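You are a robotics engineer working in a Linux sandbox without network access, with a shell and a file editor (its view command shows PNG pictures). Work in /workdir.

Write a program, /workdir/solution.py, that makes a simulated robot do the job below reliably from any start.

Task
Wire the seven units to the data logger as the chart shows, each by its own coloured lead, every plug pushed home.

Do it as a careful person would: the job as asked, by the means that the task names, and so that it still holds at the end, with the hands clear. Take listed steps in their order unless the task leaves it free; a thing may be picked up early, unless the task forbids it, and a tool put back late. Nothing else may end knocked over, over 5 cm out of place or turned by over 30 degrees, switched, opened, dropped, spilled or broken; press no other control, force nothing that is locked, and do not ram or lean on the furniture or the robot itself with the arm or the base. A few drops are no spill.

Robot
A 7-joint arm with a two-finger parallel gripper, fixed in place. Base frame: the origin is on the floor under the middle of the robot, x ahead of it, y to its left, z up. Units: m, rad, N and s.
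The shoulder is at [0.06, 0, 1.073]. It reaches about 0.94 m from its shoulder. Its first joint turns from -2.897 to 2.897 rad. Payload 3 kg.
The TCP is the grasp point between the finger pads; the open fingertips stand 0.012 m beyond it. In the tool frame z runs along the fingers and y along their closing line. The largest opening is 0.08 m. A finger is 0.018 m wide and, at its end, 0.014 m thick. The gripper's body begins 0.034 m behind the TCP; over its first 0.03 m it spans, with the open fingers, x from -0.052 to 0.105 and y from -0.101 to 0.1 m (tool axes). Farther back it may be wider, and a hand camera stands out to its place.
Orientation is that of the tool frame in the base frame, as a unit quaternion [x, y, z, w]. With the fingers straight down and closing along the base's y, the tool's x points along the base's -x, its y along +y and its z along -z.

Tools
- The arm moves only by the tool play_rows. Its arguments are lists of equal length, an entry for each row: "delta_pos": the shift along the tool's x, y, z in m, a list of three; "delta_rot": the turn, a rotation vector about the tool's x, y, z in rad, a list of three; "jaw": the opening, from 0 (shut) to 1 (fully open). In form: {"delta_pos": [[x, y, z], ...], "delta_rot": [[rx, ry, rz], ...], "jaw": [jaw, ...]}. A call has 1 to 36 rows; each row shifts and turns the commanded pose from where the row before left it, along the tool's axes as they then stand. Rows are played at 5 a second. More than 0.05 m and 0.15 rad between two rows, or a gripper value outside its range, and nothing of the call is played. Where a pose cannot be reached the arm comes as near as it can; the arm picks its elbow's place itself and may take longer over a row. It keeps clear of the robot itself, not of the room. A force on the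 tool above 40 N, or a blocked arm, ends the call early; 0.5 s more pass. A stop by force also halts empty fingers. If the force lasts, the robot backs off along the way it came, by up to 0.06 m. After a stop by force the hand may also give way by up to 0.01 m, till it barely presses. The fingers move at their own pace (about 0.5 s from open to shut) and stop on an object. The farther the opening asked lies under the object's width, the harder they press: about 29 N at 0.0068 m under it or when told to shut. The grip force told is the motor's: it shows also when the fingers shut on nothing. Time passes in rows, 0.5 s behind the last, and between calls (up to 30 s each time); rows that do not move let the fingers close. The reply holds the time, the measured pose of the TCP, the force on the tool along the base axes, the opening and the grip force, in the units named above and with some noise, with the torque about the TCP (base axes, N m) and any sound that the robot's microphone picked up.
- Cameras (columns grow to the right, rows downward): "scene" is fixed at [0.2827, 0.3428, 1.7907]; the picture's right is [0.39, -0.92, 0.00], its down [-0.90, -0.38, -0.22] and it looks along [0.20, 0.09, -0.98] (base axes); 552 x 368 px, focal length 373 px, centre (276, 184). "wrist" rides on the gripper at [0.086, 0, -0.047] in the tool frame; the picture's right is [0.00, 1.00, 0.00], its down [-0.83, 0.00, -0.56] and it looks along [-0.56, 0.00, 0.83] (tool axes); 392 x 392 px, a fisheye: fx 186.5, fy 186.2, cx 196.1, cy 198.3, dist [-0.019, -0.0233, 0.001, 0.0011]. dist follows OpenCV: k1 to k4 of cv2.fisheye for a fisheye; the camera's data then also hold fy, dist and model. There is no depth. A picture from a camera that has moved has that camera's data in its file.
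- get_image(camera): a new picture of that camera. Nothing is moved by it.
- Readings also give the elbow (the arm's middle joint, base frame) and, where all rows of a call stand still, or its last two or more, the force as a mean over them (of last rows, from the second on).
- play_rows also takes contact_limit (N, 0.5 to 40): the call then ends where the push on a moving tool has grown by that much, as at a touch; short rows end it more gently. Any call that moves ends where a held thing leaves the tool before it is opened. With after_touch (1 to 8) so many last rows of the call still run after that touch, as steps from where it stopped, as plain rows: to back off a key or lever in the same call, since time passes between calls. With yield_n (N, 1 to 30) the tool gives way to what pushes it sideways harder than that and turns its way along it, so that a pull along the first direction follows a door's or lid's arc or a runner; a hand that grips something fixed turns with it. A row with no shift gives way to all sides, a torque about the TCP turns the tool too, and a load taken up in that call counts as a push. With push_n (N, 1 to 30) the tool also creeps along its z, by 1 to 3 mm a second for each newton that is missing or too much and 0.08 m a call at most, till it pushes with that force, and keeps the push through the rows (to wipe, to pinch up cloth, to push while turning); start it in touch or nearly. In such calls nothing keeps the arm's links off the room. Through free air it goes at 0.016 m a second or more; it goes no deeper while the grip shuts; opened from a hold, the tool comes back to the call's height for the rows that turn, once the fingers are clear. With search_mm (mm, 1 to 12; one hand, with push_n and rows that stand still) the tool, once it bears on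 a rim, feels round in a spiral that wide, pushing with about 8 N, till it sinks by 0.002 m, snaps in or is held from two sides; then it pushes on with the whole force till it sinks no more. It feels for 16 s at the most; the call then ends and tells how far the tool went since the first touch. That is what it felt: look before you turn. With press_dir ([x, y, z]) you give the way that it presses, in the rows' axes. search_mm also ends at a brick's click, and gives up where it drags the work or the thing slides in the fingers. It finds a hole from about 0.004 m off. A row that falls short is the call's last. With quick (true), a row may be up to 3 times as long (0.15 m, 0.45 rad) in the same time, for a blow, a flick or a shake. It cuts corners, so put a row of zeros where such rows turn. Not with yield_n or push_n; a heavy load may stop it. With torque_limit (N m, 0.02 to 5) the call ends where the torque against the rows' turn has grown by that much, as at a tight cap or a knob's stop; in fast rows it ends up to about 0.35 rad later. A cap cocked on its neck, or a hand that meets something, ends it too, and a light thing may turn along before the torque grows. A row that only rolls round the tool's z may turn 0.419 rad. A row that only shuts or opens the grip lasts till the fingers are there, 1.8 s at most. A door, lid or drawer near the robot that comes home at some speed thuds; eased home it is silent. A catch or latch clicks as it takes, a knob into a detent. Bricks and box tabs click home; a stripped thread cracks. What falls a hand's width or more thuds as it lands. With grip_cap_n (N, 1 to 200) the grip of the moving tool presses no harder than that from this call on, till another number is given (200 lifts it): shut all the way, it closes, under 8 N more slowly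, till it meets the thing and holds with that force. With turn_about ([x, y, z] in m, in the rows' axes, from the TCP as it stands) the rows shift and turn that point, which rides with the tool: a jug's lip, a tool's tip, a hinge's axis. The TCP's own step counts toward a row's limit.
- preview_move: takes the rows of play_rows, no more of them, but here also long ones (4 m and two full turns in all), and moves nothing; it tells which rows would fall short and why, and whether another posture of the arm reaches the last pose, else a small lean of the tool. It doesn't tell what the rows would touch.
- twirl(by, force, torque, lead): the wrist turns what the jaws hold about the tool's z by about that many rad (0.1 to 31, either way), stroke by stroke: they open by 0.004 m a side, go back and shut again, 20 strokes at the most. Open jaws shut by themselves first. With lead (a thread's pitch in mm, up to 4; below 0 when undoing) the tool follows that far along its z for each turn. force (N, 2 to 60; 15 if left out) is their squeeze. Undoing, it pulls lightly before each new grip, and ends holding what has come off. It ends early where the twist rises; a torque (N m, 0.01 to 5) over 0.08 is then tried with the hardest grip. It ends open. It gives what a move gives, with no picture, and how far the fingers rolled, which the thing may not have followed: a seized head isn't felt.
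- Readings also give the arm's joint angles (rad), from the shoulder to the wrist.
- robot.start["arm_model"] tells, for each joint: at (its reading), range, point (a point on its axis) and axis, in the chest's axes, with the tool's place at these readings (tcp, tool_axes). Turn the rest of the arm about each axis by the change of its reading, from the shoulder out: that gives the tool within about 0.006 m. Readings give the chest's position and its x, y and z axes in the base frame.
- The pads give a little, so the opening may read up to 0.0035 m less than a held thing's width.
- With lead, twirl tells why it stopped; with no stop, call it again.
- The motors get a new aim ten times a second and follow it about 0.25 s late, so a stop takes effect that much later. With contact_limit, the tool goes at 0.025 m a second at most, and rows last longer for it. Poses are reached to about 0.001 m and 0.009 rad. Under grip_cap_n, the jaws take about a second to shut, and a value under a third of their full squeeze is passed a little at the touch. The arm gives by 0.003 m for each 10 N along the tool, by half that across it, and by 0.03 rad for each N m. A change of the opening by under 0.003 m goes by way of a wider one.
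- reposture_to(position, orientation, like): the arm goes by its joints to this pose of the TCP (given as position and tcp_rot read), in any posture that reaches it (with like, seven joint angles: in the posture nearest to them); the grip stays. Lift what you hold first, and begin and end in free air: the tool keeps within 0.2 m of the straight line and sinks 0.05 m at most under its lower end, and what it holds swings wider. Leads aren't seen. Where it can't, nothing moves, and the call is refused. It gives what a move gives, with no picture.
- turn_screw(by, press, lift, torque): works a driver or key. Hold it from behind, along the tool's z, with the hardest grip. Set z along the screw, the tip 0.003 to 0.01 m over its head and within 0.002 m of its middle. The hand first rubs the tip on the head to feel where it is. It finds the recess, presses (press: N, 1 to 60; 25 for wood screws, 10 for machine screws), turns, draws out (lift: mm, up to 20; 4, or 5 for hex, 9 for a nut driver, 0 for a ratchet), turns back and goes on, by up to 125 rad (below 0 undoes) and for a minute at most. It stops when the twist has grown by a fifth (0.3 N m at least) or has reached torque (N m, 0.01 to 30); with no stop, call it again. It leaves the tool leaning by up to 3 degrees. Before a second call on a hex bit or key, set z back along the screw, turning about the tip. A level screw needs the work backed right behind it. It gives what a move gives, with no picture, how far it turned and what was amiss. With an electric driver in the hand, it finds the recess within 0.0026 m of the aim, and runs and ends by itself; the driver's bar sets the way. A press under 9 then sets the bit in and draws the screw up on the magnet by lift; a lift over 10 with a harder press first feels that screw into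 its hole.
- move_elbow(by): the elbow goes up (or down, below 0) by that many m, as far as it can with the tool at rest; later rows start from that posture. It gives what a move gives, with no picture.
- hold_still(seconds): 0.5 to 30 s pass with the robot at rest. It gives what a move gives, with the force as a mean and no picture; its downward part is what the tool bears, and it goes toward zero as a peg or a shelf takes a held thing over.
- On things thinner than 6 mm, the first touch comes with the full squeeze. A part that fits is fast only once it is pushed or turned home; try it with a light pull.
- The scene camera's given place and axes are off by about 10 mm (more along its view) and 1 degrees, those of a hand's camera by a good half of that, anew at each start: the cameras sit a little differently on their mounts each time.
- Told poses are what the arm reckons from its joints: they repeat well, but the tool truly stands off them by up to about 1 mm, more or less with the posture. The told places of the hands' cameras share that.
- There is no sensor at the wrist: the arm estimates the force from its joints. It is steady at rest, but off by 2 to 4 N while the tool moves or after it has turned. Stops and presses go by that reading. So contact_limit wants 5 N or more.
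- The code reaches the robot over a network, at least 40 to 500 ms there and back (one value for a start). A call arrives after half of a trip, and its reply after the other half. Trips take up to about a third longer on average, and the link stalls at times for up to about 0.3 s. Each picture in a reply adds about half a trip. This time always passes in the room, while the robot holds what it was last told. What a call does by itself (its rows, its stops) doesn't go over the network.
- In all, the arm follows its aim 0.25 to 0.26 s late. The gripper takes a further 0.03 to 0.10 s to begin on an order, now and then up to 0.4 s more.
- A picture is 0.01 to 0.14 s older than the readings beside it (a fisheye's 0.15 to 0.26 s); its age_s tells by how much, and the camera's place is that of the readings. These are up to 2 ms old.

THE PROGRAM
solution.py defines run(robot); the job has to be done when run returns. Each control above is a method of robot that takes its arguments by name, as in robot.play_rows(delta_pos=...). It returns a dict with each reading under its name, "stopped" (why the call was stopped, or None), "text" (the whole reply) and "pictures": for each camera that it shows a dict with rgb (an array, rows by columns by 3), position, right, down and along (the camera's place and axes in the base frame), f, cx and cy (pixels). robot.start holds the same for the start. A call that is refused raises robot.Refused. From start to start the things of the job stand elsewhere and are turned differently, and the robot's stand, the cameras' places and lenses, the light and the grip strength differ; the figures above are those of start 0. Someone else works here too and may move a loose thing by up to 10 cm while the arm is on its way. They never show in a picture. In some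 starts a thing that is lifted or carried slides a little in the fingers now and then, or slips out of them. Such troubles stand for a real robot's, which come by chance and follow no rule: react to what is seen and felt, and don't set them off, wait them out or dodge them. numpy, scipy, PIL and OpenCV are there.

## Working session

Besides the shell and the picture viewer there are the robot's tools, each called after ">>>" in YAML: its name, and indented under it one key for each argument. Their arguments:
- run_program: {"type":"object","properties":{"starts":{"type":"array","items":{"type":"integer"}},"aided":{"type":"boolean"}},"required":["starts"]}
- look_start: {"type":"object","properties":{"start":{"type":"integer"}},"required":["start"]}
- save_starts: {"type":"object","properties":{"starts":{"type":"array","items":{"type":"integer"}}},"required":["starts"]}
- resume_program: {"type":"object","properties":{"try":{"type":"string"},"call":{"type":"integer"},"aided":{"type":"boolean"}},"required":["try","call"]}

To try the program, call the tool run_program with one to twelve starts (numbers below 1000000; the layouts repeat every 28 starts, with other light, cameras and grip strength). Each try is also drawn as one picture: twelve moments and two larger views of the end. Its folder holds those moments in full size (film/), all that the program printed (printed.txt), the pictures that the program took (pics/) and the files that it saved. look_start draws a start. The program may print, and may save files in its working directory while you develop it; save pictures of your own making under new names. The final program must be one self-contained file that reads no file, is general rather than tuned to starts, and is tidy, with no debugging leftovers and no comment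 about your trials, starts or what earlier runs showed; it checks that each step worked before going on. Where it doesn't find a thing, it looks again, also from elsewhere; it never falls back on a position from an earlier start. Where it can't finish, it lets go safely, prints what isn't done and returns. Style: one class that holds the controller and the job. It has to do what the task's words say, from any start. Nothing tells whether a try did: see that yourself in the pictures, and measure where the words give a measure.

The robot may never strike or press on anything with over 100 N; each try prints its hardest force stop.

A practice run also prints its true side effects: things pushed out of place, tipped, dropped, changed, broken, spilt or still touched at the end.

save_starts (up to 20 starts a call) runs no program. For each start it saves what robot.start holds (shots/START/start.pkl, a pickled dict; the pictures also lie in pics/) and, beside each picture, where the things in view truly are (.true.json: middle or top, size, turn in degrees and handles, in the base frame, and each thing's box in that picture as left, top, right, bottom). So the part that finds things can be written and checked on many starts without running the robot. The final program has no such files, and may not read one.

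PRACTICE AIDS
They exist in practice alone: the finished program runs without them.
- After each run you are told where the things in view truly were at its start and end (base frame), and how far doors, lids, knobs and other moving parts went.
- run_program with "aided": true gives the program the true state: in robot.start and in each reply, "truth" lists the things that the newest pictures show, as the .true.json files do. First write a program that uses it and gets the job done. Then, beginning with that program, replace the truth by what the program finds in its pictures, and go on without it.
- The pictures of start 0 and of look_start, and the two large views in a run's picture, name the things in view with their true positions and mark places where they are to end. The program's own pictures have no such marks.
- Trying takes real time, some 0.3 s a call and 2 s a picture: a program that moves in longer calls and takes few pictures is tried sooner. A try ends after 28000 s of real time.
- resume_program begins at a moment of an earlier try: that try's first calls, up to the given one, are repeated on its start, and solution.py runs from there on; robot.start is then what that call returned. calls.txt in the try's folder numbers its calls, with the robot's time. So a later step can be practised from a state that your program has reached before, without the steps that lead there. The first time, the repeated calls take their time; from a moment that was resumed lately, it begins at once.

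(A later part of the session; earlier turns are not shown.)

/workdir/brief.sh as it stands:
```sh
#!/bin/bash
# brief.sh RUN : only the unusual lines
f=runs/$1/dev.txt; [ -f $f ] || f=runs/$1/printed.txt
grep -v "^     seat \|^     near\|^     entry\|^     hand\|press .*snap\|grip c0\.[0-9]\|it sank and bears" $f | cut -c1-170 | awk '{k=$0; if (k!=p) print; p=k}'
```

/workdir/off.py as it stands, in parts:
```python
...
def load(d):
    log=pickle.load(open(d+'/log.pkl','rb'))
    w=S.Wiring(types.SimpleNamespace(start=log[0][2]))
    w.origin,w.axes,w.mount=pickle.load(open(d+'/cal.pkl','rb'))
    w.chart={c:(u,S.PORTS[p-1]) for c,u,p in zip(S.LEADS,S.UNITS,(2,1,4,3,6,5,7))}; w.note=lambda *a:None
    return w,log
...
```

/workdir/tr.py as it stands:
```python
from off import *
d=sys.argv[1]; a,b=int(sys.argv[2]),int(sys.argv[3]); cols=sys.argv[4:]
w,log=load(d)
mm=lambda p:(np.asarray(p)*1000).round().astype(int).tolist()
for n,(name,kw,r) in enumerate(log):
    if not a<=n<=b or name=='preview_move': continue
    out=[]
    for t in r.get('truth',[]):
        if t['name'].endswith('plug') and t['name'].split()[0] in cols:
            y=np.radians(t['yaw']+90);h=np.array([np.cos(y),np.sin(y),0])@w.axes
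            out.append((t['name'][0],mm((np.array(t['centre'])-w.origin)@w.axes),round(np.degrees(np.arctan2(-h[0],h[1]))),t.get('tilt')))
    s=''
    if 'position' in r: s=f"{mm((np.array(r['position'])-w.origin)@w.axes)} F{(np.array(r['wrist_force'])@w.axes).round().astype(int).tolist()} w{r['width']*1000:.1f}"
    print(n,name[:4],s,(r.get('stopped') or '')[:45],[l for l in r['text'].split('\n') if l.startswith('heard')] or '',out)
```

View /workdir/v/a.png

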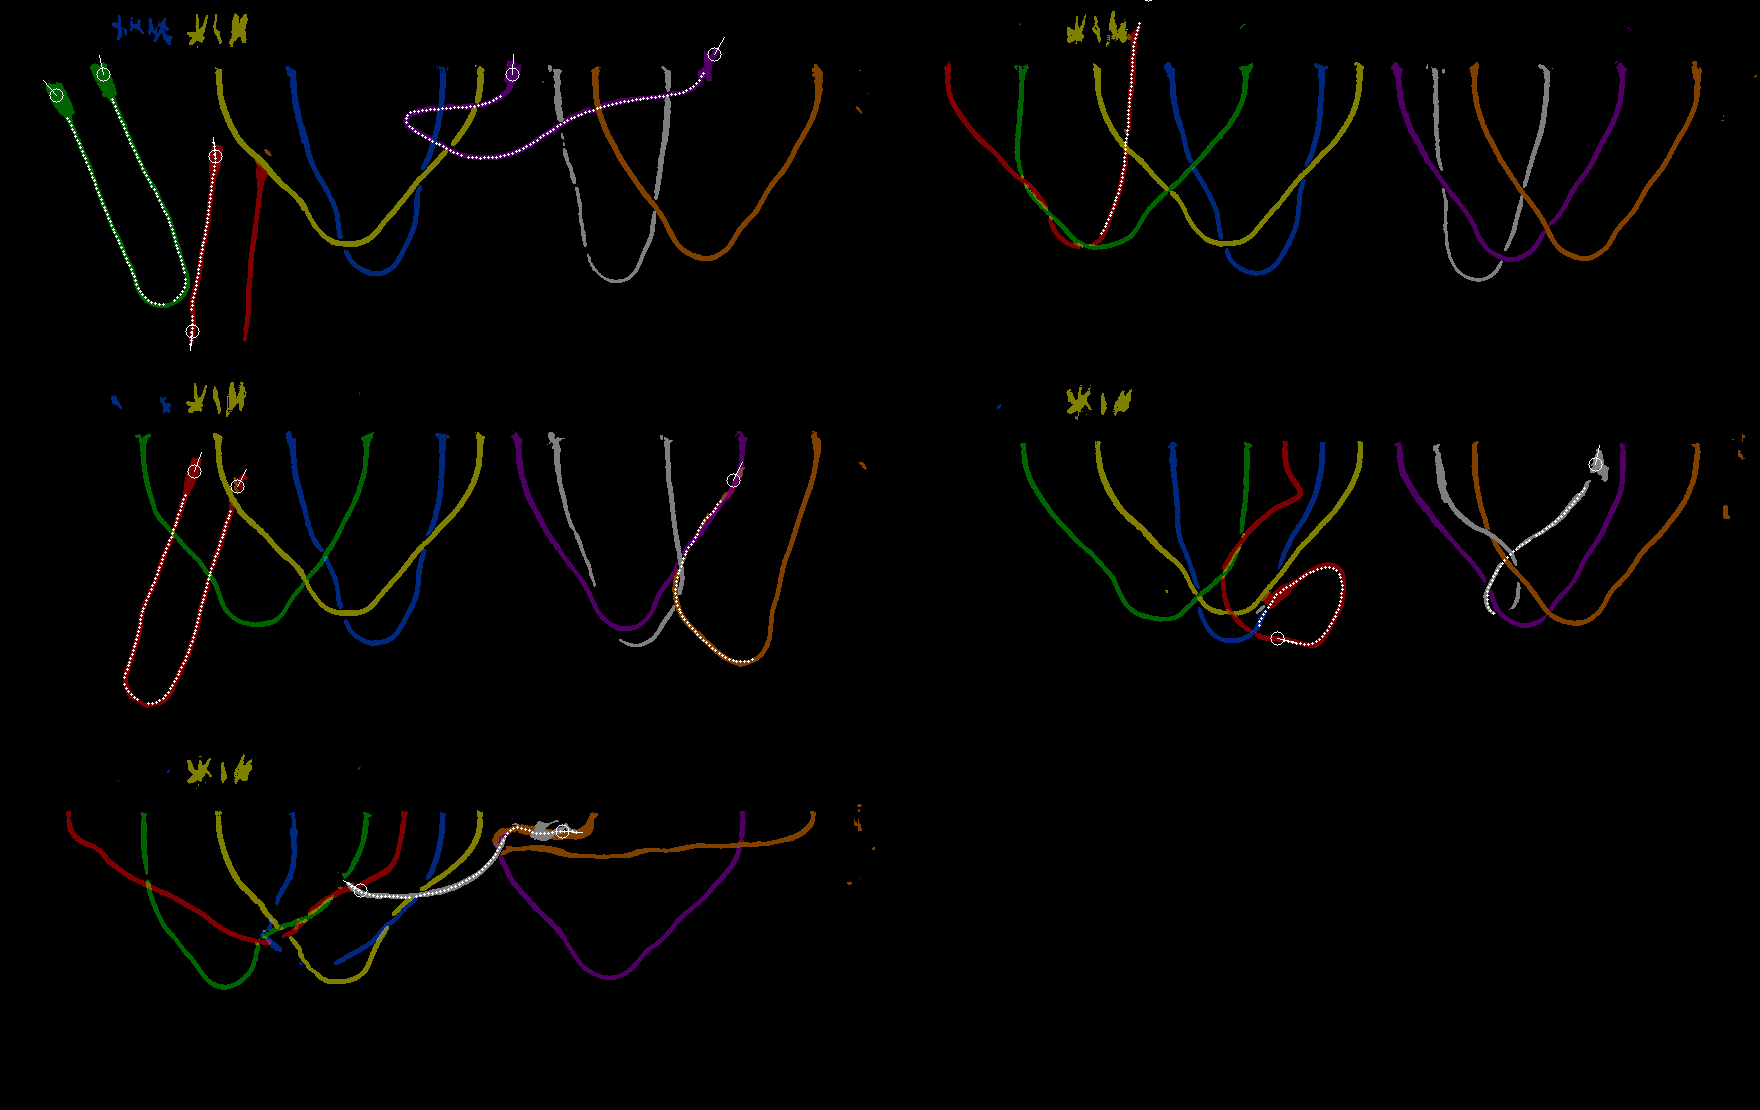

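>>> run_program:
  starts: [62,12,13]
  aided: true

```text
start 62: the program ran to its end; ended at 658 s after 455 calls; force stops 0; side effects: none; picture: runs/017_start62/film.png
truly, at the start (base frame, m): red lead middle [0.333, 0.31, 0.743]; red plug middle [0.34, 0.453, 0.746], turned -13.0 degrees; red plug middle [0.382, 0.432, 0.746], turned -11.0 degrees; green lead middle [0.246, 0.48, 0.743]; green plug middle [0.313, 0.597, 0.746], turned -40.0 degrees; green plug middle [0.35, 0.567, 0.746], turned -40.0 degrees; yellow lead middle [0.486, 0.272, 0.743]; yellow plug middle [0.594, 0.357, 0.746], turned -62.0 degrees; yellow plug middle [0.617, 0.315, 0.746], turned -62.0 degrees; blue lead middle [0.357, 0.313, 0.745]; blue plug middle [0.441, 0.422, 0.747], turned -47.0 degrees; blue plug middle [0.471, 0.386, 0.747], turned -46.0 degrees; white lead middle [0.607, 0.117, 0.743]; white plug middle [0.728, 0.179, 0.746], turned -55.0 degrees; white plug middle [0.698, 0.215, 0.746], turned -49.0 degrees; purple lead middle [0.586, 0.18, 0.744]
truly, at the end (base frame, m): red lead middle [0.407, 0.467, 0.765]; red plug middle [0.356, 0.66, 0.78], turned -45.0 degrees; red plug middle [0.593, 0.422, 0.78], turned -46.0 degrees; green lead middle [0.396, 0.453, 0.76]; green plug middle [0.407, 0.605, 0.78], turned -45.0 degrees; green plug middle [0.565, 0.447, 0.78], turned -45.0 degrees; yellow lead middle [0.467, 0.385, 0.76]; yellow plug middle [0.462, 0.554, 0.78], turned -45.0 degrees; yellow plug middle [0.647, 0.368, 0.78], turned -45.0 degrees; blue lead middle [0.462, 0.384, 0.759]; blue plug middle [0.514, 0.5, 0.78], turned -45.0 degrees; blue plug middle [0.62, 0.395, 0.78], turned -45.0 degrees; white lead middle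 [0.672, 0.175, 0.759]; white plug middle [0.699, 0.312, 0.78], turned -45.0 degrees; white plug middle [0.778, 0.234, 0.78], turned -45.0 degrees; purple lead middle [0.663, 0.187, 0.764]
FILLED 14 draws 2 pops 0 notes 0

start 12: the program ran to its end; ended at 1232 s after 1016 calls; force stops 0; side effects: none; picture: runs/017_start12/film.png
truly, at the start (base frame, m): red lead middle [0.41, 0.437, 0.743]; red plug middle [0.455, 0.568, 0.746], turned -29.0 degrees; red plug middle [0.497, 0.544, 0.746], turned -29.0 degrees; green lead middle [0.357, 0.507, 0.743]; green plug middle [0.353, 0.642, 0.746], turned -8.0 degrees; green plug middle [0.401, 0.635, 0.746], turned -8.0 degrees; yellow lead middle [0.512, 0.281, 0.743]; yellow plug middle [0.586, 0.397, 0.746], turned -43.0 degrees; yellow plug middle [0.621, 0.364, 0.746], turned -43.0 degrees; blue lead middle [0.478, 0.368, 0.743]; blue plug middle [0.521, 0.498, 0.747], turned -28.0 degrees; blue plug middle [0.563, 0.476, 0.747], turned -28.0 degrees; white lead middle [0.579, 0.172, 0.743]; white plug middle [0.715, 0.166, 0.746], turned -79.0 degrees; white plug middle [0.707, 0.213, 0.746], turned -78.0 degrees; purple lead middle [0.583, 0.226, 0.744]
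truly, at the end (base frame, m): red lead middle [0.364, 0.526, 0.754]; red plug middle [0.391, 0.695, 0.78], turned -44.0 degrees; red plug middle [0.511, 0.519, 0.749], turned -60.0 degrees; green lead middle [0.423, 0.498, 0.76]; green plug middle [0.442, 0.64, 0.78], turned -45.0 degrees; green plug middle [0.6, 0.482, 0.78], turned -46.0 degrees; yellow lead middle [0.517, 0.409, 0.755]; yellow plug middle [0.497, 0.589, 0.78], turned -45.0 degrees; yellow plug middle [0.683, 0.403, 0.78], turned -45.0 degrees; blue lead middle [0.51, 0.397, 0.757]; blue plug middle [0.55, 0.535, 0.78], turned -45.0 degrees; blue plug middle [0.656, 0.43, 0.78], turned -45.0 degrees; white lead middle [0.677, 0.223, 0.759]; white plug middle [0.814, 0.269, 0.78], turned -45.0 degrees; white plug middle [0.735, 0.348, 0.78], turned -45.0 degrees; purple lead middle [0.704, 0.209, 0.759]
FILLED 13 draws 32 pops 0 notes 31

start 13: the program ran to its end; ended at 1471 s after 1032 calls; force stops 0; side effects: none; picture: runs/017_start13/film.png
truly, at the start (base frame, m): red lead middle [0.282, 0.242, 0.742]; red plug middle [0.337, 0.369, 0.746], turned -33.0 degrees; red plug middle [0.377, 0.342, 0.746], turned -33.0 degrees; green lead middle [0.226, 0.473, 0.743]; green plug middle [0.335, 0.552, 0.746], turned -64.0 degrees; green plug middle [0.356, 0.508, 0.746], turned -64.0 degrees; yellow lead middle [0.522, 0.155, 0.744]; yellow plug middle [0.526, 0.294, 0.746], turned -10.0 degrees; yellow plug middle [0.573, 0.28, 0.746], turned -13.0 degrees; blue lead middle [0.418, 0.277, 0.743]; blue plug middle [0.484, 0.397, 0.747], turned -39.0 degrees; blue plug middle [0.521, 0.367, 0.747], turned -39.0 degrees; white lead middle [0.566, 0.048, 0.746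]; white plug middle [0.702, 0.06, 0.746], turned -73.0 degrees; white plug middle [0.686, 0.106, 0.746], turned -72.0 degrees; purple lead middle [0.601, 0.051, 0.744]
truly, at the end (base frame, m): red lead middle [0.405, 0.397, 0.766]; red plug middle [0.356, 0.589, 0.78], turned -45.0 degrees; red plug middle [0.593, 0.351, 0.78], turned -46.0 degrees; green lead middle [0.397, 0.38, 0.76]; green plug middle [0.407, 0.534, 0.78], turned -44.0 degrees; green plug middle [0.565, 0.376, 0.78], turned -45.0 degrees; yellow lead middle [0.492, 0.294, 0.764]; yellow plug middle [0.462, 0.483, 0.78], turned -45.0 degrees; yellow plug middle [0.647, 0.297, 0.78], turned -45.0 degrees; blue lead middle [0.477, 0.285, 0.756]; blue plug middle [0.514, 0.43, 0.78], turned -45.0 degrees; blue plug middle [0.62, 0.324, 0.78], turned -45.0 degrees; white lead middle [0.656, 0.178, 0.798]; white plug middle [0.778, 0.161, 0.781], turned 139.0 degrees; white plug middle [0.551, 0.154, 0.751], turned 56.0 degrees; purple lead middle [0.663, 0.108, 0.759]
FILLED 13 draws 9 pops 1 notes 20
```

```bash
cd /workdir; for r in 62 12; do echo == $r; ./brief.sh 017_start$r | cut -c1-150 | head -60; done
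```

```text
== 62
frame [0.6551 0.3777 0.7414] mount [5.3, -2.9, 4.5, -5.3, 1.8, -0.0]
order ('yellow', 'purple', 'white', 'blue', 'green', 'red', 'orange') {('yellow', 'blue'): 1.1, ('yellow', 'red'): 0.3, ('purple', 'white'): 0.5, ('pu
[158] t=233 white->port 6 at [158.2, -52.9] 34 m0.99 grip c20.1 h8 d1 hold c4.1 h-29 d184
[158] t=233 white->port 6 at [192.0, -77.4] 19 m0.88 grip c1.0 h19 d6 sh hold c0.5 h19 d9
   DRAW [158] t=233 white [192.0, -77.4] c0.5 h19 d9  to [152.0, -110.0]
[227] t=330 blue->CAMERA at [-184.9, -121.0] -2 m0.90 grip c1.0 h-19 d0 hold c2.1 h-2 d13
[327] t=474 red->BEACON at [-276.6, -169.8] 38 m0.75 grip c14.2 h38 d2 hold c2.0 h47 d96
[378] t=551 orange->port 7 at [220.1, -151.4] -1 m0.96 grip c8.3 h-1 d3 sh RUN35 hold c1.0 h-1 d40
[378] t=551 orange->12 V at [247.1, -158.8] 1 m0.97 grip c4.2 h1 d6 RUN20 hold c0.8 h4 d28
   DRAW [378] t=551 orange [247.1, -158.8] c0.8 h4 d28  to [287.1, -160.0]
== 12
frame [0.6909 0.4117 0.7436] mount [-0.7, 1.9, 0.8, -12.9, -6.8, 11.4]
order ('purple', 'yellow', 'blue', 'green', 'white', 'orange', 'red') {('purple', 'white'): 1.7, ('purple', 'orange'): 0.3, ('yellow', 'red'): 1.5, ('
[212] t=285 green->port 1 at [-362.8, -44.9] 35 m0.94 grip c1.2 h9 d3 hold c1.2 h23 d44
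[262] t=351 white->SONAR at [189.9, -154.2] -36 m0.99 grip c10.3 h-28 d3 hold c2.0 h-36 d96
[287] t=385 white->SONAR at [190.7, -154.3] -34 m0.97 grip c10.6 h-34 d3 hold c2.1 h-60 d103
   DRAW [287] t=385 white [190.7, -154.3] c2.1 h-60 d103  to [150.7, -150.0]
the fingers closed to 0.0000 m on the white lead
[304] t=405 white->SONAR at [190.7, -154.2] -34 m0.98 grip c10.3 h-34 d3 hold c2.4 h-66 d118
   DRAW [304] t=405 white [190.7, -154.2] c2.4 h-66 d118  to [150.7, -150.0]
the fingers closed to 0.0000 m on the white lead
[321] t=424 white->SONAR at [190.8, -154.5] -34 m0.98 grip c10.4 h-34 d2 hold c2.6 h-71 d129
   DRAW [321] t=424 white [190.8, -154.5] c2.6 h-71 d129  to [170.8, -120.0]
the fingers closed to 0.0000 m on the white lead
[338] t=444 white->SONAR at [190.6, -154.4] -34 m0.98 grip c10.2 h-34 d6 hold c2.8 h-71 d140
   DRAW [338] t=444 white [190.6, -154.4] c2.8 h-71 d140  to [170.6, -100.0]
the fingers closed to 0.0000 m on the white lead
[355] t=465 white->SONAR at [190.7, -154.3] -34 m0.98 grip c10.1 h-34 d2 hold c3.1 h-77 d155
   DRAW [355] t=465 white [190.7, -154.3] c3.1 h-77 d155  to [140.7, -80.0]
the fingers closed to 0.0000 m on the white lead
[372] t=485 white->SONAR at [190.8, -154.4] -34 m0.98 grip c10.1 h-25 d2 hold c3.3 h-80 d165
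   DRAW [372] t=485 white [190.8, -154.4] c3.3 h-80 d165  to [120.8, -80.0]
the fingers closed to 0.0000 m on the white lead
[389] t=506 white->SONAR at [190.7, -154.4] -34 m0.98 grip c10.0 h-25 d2 hold c3.6 h-85 d179
   DRAW [389] t=506 white [190.7, -154.4] c3.6 h-85 d179  to [120.7, -80.0]
the fingers closed to 0.0000 m on the white lead
[466] t=594 red->BEACON at [-275.9, -56.9] 15 m0.93 grip c2.2 h-2 d6 AS-20 hold c1.2 h18 d48
[466] t=594 red->port 2 at [-230.5, -43.4] 10 m0.93 grip c5.6 h2 d6 hold c2.1 h10 d14
[492] t=632 red->port 2 at [-230.8, -43.5] 11 m0.92 grip c10.2 h2 d6 hold c3.8 h-55 d185
   DRAW [492] t=632 red [-230.8, -43.5] c3.8 h-55 d185  to [-300.8, -80.0]
the fingers closed to 0.0000 m on the red lead
[509] t=651 red->port 2 at [-230.9, -43.4] 11 m0.92 grip c10.2 h2 d6 hold c3.8 h-6 d88
   DRAW [509] t=651 red [-230.9, -43.4] c3.8 h-6 d88  to [-270.9, -110.0]
the fingers closed to 0.0000 m on the red lead
[526] t=668 red->port 2 at [-230.8, -43.2] 10 m0.92 grip c9.8 h2 d6 hold c4.0 h-55 d195
   DRAW [526] t=668 red [-230.8, -43.2] c4.0 h-55 d195  to [-300.8, -80.0]
the fingers closed to 0.0000 m on the red lead
[543] t=687 red->port 2 at [-230.9, -43.1] 11 m0.92 grip c10.0 h2 d6 hold c4.2 h-72 d202
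   DRAW [543] t=687 red [-230.9, -43.1] c4.2 h-72 d202  to [-300.9, -80.0]
the fingers closed to 0.0000 m on the red lead
[560] t=708 red->port 2 at [-230.7, -43.2] 11 m0.91 grip c9.8 h2 d6 hold c4.9 h-44 d76
   DRAW [560] t=708 red [-230.7, -43.2] c4.9 h-44 d76  to [-290.7, -80.0]
the fingers closed to 0.0000 m on the red lead
[577] t=727 red->port 2 at [-230.5, -42.9] 11 m0.92 grip c9.4 h3 d6 hold c5.9 h-115 d208
   DRAW [577] t=727 red [-230.5, -42.9] c5.9 h-115 d208  to [-300.5, -80.0]
the fingers closed to 0.0000 m on the red lead
[594] t=750 red->port 2 at [-230.6, -42.6] 11 m0.92 grip c9.6 h2 d6 hold c6.5 h31 d103
   DRAW [594] t=750 red [-230.6, -42.6] c6.5 h31 d103  to [-270.6, -110.0]
the fingers closed to 0.0000 m on the red lead
[611] t=770 white->SONAR at [191.0, -154.5] -34 m0.76 grip c9.1 h-59 d6 sh hold c2.2 h-62 d106
   DRAW [611] t=770 white [191.0, -154.5] c2.2 h-62 d106  to [191.0, -100.0]
the fingers closed to 0.0000 m on the white lead
[628] t=791 white->SONAR at [191.3, -154.3] -34 m0.75 grip c5.7 h-60 d6 sh hold c2.5 h-68 d121
   DRAW [628] t=791 white [191.3, -154.3] c2.5 h-68 d121  to [191.3, -100.0]
the fingers closed to 0.0000 m on the white lead
[645] t=812 white->SONAR at [191.4, -154.0] -34 m0.74 grip c3.2 h-52 d6 sh hold c2.8 h-69 d136
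[670] t=846 red->port 2 at [-230.5, -42.7] 11 m0.93 grip c9.3 h3 d6 hold c3.0 h-6 d88
   DRAW [670] t=846 red [-230.5, -42.7] c3.0 h-6 d88  to [-260.5, -120.0]
the fingers closed to 0.0000 m on the red lead
[687] t=864 red->port 2 at [-230.7, -42.3] 11 m0.93 grip c9.8 h2 d6 hold c3.4 h-46 d76
   DRAW [687] t=864 red [-230.7, -42.3] c3.4 h-46 d76  to [-290.7, -80.0]
```

```bash
cd /workdir && ./brief.sh 017_start13 | cut -c1-150 | head -110
```

```text
frame [0.6558 0.3056 0.7416] mount [4.2, 5.0, 3.0, -0.5, 0.1, 3.9]
order ('yellow', 'blue', 'green', 'white', 'red', 'purple', 'orange') {('yellow', 'red'): 0.2, ('green', 'red'): 1.5, ('white', 'purple'): 1.8}
[83] t=120 yellow->port 4 at [-65.5, -18.4] 46 m0.95 grip None hold c1.5 h21 d60
   DRAW [83] t=120 yellow [-65.5, -18.4] c1.5 h21 d60  to [-65.5, -80.0]
[202] t=293 green->FORCE at [-395.6, -48.1] 36 m0.95 grip c1.5 h11 d3 hold c1.3 h25 d48
[227] t=329 white->port 6 at [151.0, -142.3] -67 m0.99 grip c15.5 h-67 d6 sh RUN35 hold c3.0 h-105 d149
[227] t=329 white->SONAR at [157.2, -164.3] -73 m0.99 grip c15.5 h-73 d6 sh RUN35 hold c2.5 h-59 d26 sh
   DRAW [227] t=329 white [151.0, -142.3] c3.0 h-105 d149  to [161.0, -100.0]
the fingers closed to 0.0116 m on the white plug
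[337] t=491 white->port 6 at [76.9, -195.4] -89 m0.75 grip c1.8 h-107 d0 sh hold c1.2 h-84 d51
the fingers closed to 0.0116 m on the white plug
[359] t=522 white->port 6 at [77.8, -195.3] -88 m0.73 grip c1.5 h-105 d3 sh hold c1.2 h-85 d52
the fingers closed to 0.0116 m on the white plug
   REFIT white [-6.3, -23.5, 5.3] m-0.00
[389] t=563 white->SONAR at [80.2, -195.2] -89 m0.84 grip c1.4 h-97 d0 sh hold c1.5 h-83 d68
the fingers closed to 0.0116 m on the white plug
[411] t=596 red->BEACON at [-268.3, -182.2] 14 m0.93 grip c12.0 h14 d6 sh RUN50 hold c1.2 h11 d52
[467] t=677 purple->TRACKER at [96.5, -85.1] -21 m0.94 grip c21.5 h-21 d6 sh RUN50 hold c3.5 h-1 d177
[467] t=677 purple->port 5 at [73.6, -84.1] -6 m0.95 grip c13.9 h-6 d6 sh RUN35 hold c3.4 h-15 d176
   DRAW [467] t=677 purple [96.5, -85.1] c3.5 h-1 d177  to [116.5, -120.0]
   HOOKED? [477] t=700 [([89.5, -184.2, 15.4], -34, 58)]
   REFIT purple [63.6, -162.3, 14.8] m0.72
[489] t=711 purple->port 5 at [48.8, -123.5] -19 m0.81 grip c4.3 h-11 d6 sh hold c1.4 h4 d63
[489] t=711 purple->TRACKER at [63.6, -162.3] 69 m0.72 grip c3.8 h69 d3 sh AS-40 hold c1.1 h46 d43 fl30
     search [-1.0, -5.3, 4.8]  [0.7, 1.7, -1.1]
the fingers closed to 0.0172 m on the purple plug
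[541] t=808 purple->port 5 at [13.0, -167.2] 50 m0.94 grip c1.4 h50 d6 AS-20 hold c0.9 h53 d32
[596] t=888 orange->12 V at [366.3, -54.5] -38 m0.95 grip c1.2 h-12 d3 hold c1.0 h-24 d32
     press [0.1, 3.1, 0.4]  [-9.7, -16.2, 2.6]
     regrip [0.0, 3.2, -0.2] snap [-3.7, -5.2, 1.0]
[626] t=929 white->port 6 at [86.4, -199.7] -165 m0.82 grip None hold c1.3 h-117 d53 fl11
[626] t=929 white->SONAR at [170.5, -184.4] -169 m0.79 grip None hold c3.3 h49 d108 fl14
   DRAW [626] t=929 white [86.4, -199.7] c1.3 h-117 d53 fl11  to [46.4, -200.0]
[651] t=968 white->SONAR at [167.5, -182.5] -159 m0.99 grip None hold c3.0 h47 d80 fl3
[651] t=968 white->port 6 at [9.5, -214.5] 147 m0.97 grip c1.2 h121 d2 hold c1.3 h-33 d3
     search [-0.2, -1.9, -3.1] snap [-0.1, -1.8, -1.2]
   [669] HEARD ['heard: pop']
[679] t=1014 white->SONAR at [145.6, -94.3] 172 m0.95 grip None hold c1.8 h-8 d28
   DRAW [679] t=1014 white [145.6, -94.3] c1.8 h-8 d28 rev to [185.6, -90.0]
something lies in the way of the fingers at the white lead
the white plug has come out of port 6
   REFIT white [90.5, -135.8, 7.4] m0.56
[713] t=1051 white->SONAR at [127.2, -87.2] 148 m0.78 grip None hold c2.1 h-9 d44
[713] t=1051 white->port 6 at [90.5, -135.8] -91 m0.56 grip c10.3 h-65 d6 sh RUN50 hold c2.3 h-51 d36
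   DRAW [713] t=1051 white [127.2, -87.2] c2.1 h-9 d44 rev to [177.2, -80.0]
something lies in the way of the fingers at the white lead
[730] t=1071 white->SONAR at [119.7, -83.7] 140 m0.85 grip None hold c5.2 h-12 d14 sh AS40
[730] t=1071 white->port 6 at [88.7, -132.9] -86 m0.63 grip c9.8 h-60 d6 sh RUN50 hold c1.5 h-57 d32
   DRAW [730] t=1071 white [88.7, -132.9] c1.5 h-57 d32  to [38.7, -160.0]
[749] t=1099 white->SONAR at [117.3, -84.6] 133 m0.84 grip None hold c4.8 h-1 d28 AS30
the fingers closed to 0.0116 m on the white plug
[776] t=1136 white->SONAR at [113.7, -89.3] 138 m0.73 grip None hold c4.1 h-42 d24 fl8
the fingers closed to 0.0116 m on the white plug
[801] t=1171 white->SONAR at [113.7, -89.4] 136 m0.74 grip None hold c4.4 h-29 d24 fl8
the fingers closed to 0.0116 m on the white plug
[823] t=1203 white->SONAR at [116.7, -85.2] 134 m0.87 grip None hold c4.3 h0 d28 AS30
the fingers closed to 0.0116 m on the white plug
   REFIT white [12.3, -205.8, 11.3] m0.87
[868] t=1241 white->SONAR at [115.4, -87.8] 134 m0.92 grip None hold c4.7 h-8 d28 AS40
the fingers closed to 0.0116 m on the white plug
[895] t=1276 white->SONAR at [113.3, -92.1] 143 m0.80 grip None hold c3.8 h-37 d25 fl1
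   DRAW [895] t=1276 white [113.3, -92.1] c3.8 h-37 d25 fl1 rev to [173.3, -80.0]
   REFIT white [21.6, -8.3, 6.4] m0.09
[914] t=1306 white->SONAR at [177.5, -205.3] 143 m0.75 grip c2.2 h125 d0 sh hold c1.4 h-123 d56 fl30
     search [0.3, -0.6, 0.9] snap [0.5, -1.8, 0.5]
[939] t=1345 white->port 6 at [20.7, -156.1] -136 m0.96 grip None hold c2.8 h44 d3 fl4
   DRAW [939] t=1345 white [20.7, -156.1] c2.8 h44 d3 fl4 rev to [40.7, -190.0]
the fingers closed to 0.0129 m on the white plug
[979] t=1402 white->port 6 at [39.7, -190.5] -82 m0.81 grip c3.0 h-82 d3 hold c0.3 h-82 d9
the fingers closed to 0.0112 m on the white plug
the fingers closed to 0.0135 m on the white plug
Not done: the white lead is not plugged into port 6.
```

```bash
cd /workdir && python3 sq.py 017_start13 220 700 0.1 && python3 tr.py runs/017_start13 337 360 white | cut -c1-130; python3 - <<'E'
import pickle
log=pickle.load(open('/workdir/runs/017_start13/log.pkl','rb'))
for n in (227,337,350,359): print(n,[t for t in log[n][2].get('truth',[]) if t['name']=='white plug'])
E
```

```text
337 get_    [('w', [82, -195, 7], -85, 90), ('w', [189, -192, 7], -61, 90)]
339 play [187, -192, 80] F[-1, 0, 1] w60.1   [('w', [82, -195, 7], -85, 90), ('w', [189, -192, 7], -61, 90)]
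340 get_    [('w', [82, -195, 7], -85, 90), ('w', [189, -192, 7], -61, 90)]
341 play [188, -192, 71] F[-1, 0, 1] w28.1   [('w', [82, -195, 7], -85, 90), ('w', [189, -192, 7], -61, 90)]
342 play [188, -192, 32] F[0, 0, 0] w28.1   [('w', [82, -195, 7], -85, 90), ('w', [189, -192, 7], -61, 90)]
343 play [188, -192, 16] F[-1, 1, 2] w28.1   [('w', [82, -195, 7], -85, 90), ('w', [189, -192, 7], -61, 90)]
344 play [188, -192, 16] F[-1, 1, 2] w11.6   [('w', [82, -195, 7], -85, 90), ('w', [189, -192, 7], 20, 91)]
346 play [188, -192, 75] F[0, 3, 2] w11.2   [('w', [82, -195, 7], -85, 90), ('w', [197, -191, 67], 3, 92)]
347 play [188, -192, 75] F[0, 3, 2] w40.3   [('w', [82, -195, 7], -85, 90), ('w', [197, -232, 7], -67, 90)]
348 play [187, -192, 115] F[0, 0, 0] w40.3   [('w', [82, -195, 7], -85, 90), ('w', [197, -232, 7], -67, 90)]
349 play [188, -192, 115] F[0, 0, 0] w45.2   [('w', [82, -195, 7], -85, 90), ('w', [197, -232, 7], -67, 90)]
350 play [188, -198, 127] F[-1, 0, -1] w45.2   [('w', [82, -195, 7], -85, 90), ('w', [197, -232, 7], -67, 90)]
352 play [188, -120, 133] F[1, 1, -1] w79.9   [('w', [82, -195, 7], -85, 90), ('w', [197, -232, 7], -67, 90)]
353 get_    [('w', [82, -195, 7], -85, 90), ('w', [197, -232, 7], -67, 90)]
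355 play [234, -155, 145] F[-1, 0, 0] w79.9   [('w', [82, -195, 7], -85, 90), ('w', [197, -232, 7], -67, 90)]
356 get_    [('w', [82, -195, 7], -85, 90), ('w', [197, -232, 7], -67, 90)]
358 play [134, -154, 144] F[0, 1, -2] w79.9   [('w', [82, -195, 7], -85, 90), ('w', [197, -232, 7], -67, 90)]
359 get_    [('w', [82, -195, 7], -85, 90), ('w', [197, -232, 7], -67, 90)]
227 [{'name': 'white plug', 'centre': [0.65, 0.078, 0.746], 'size': [0.018, 0.012, 0.047], 'yaw': -118.0, 'tilt': 90, 'foot_top_z': [0.74, 0.752]}, {'name': 'white plug', 'centre': [0.661, 0.098, 0.746], 'size': [0.018, 0.012, 0.047], 'yaw': -112.0, 'tilt': 89, 'foot_top_z': [0.74, 0.753]}]
337 [{'name': 'white plug', 'centre': [0.576, 0.11, 0.749], 'size': [0.018, 0.012, 0.047], 'yaw': -130.0, 'tilt': 90, 'foot_top_z': [0.74, 0.758]}, {'name': 'white plug', 'centre': [0.654, 0.036, 0.749], 'size': [0.018, 0.012, 0.047], 'yaw': -106.0, 'tilt': 90, 'foot_top_z': [0.74, 0.758]}]
350 [{'name': 'white plug', 'centre': [0.576, 0.11, 0.749], 'size': [0.018, 0.012, 0.047], 'yaw': -130.0, 'tilt': 90, 'foot_top_z': [0.74, 0.758]}, {'name': 'white plug', 'centre': [0.631, 0.002, 0.749], 'size': [0.018, 0.012, 0.047], 'yaw': -112.0, 'tilt': 90, 'foot_top_z': [0.74, 0.758]}]
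359 [{'name': 'white plug', 'centre': [0.576, 0.11, 0.749], 'size': [0.018, 0.012, 0.047], 'yaw': -130.0, 'tilt': 90, 'foot_top_z': [0.74, 0.758]}, {'name': 'white plug', 'centre': [0.631, 0.002, 0.749], 'size': [0.018, 0.012, 0.047], 'yaw': -112.0, 'tilt': 90, 'foot_top_z': [0.74, 0.758]}]/workdir/sq.py:11: RuntimeWarning: divide by zero encountered in divide
  im=w.pick(v.rgb,w.project(v,G),cv2.INTER_CUBIC)[...,::-1]; im=(im*110/np.median(im)).clip(0,255).astype(np.uint8).copy()
/workdir/sq.py:11: RuntimeWarning: invalid value encountered in divide
  im=w.pick(v.rgb,w.project(v,G),cv2.INTER_CUBIC)[...,::-1]; im=(im*110/np.median(im)).clip(0,255).astype(np.uint8).copy()
/workdir/sq.py:11: RuntimeWarning: invalid value encountered in cast
  im=w.pick(v.rgb,w.project(v,G),cv2.INTER_CUBIC)[...,::-1]; im=(im*110/np.median(im)).clip(0,255).astype(np.uint8).copy()
```

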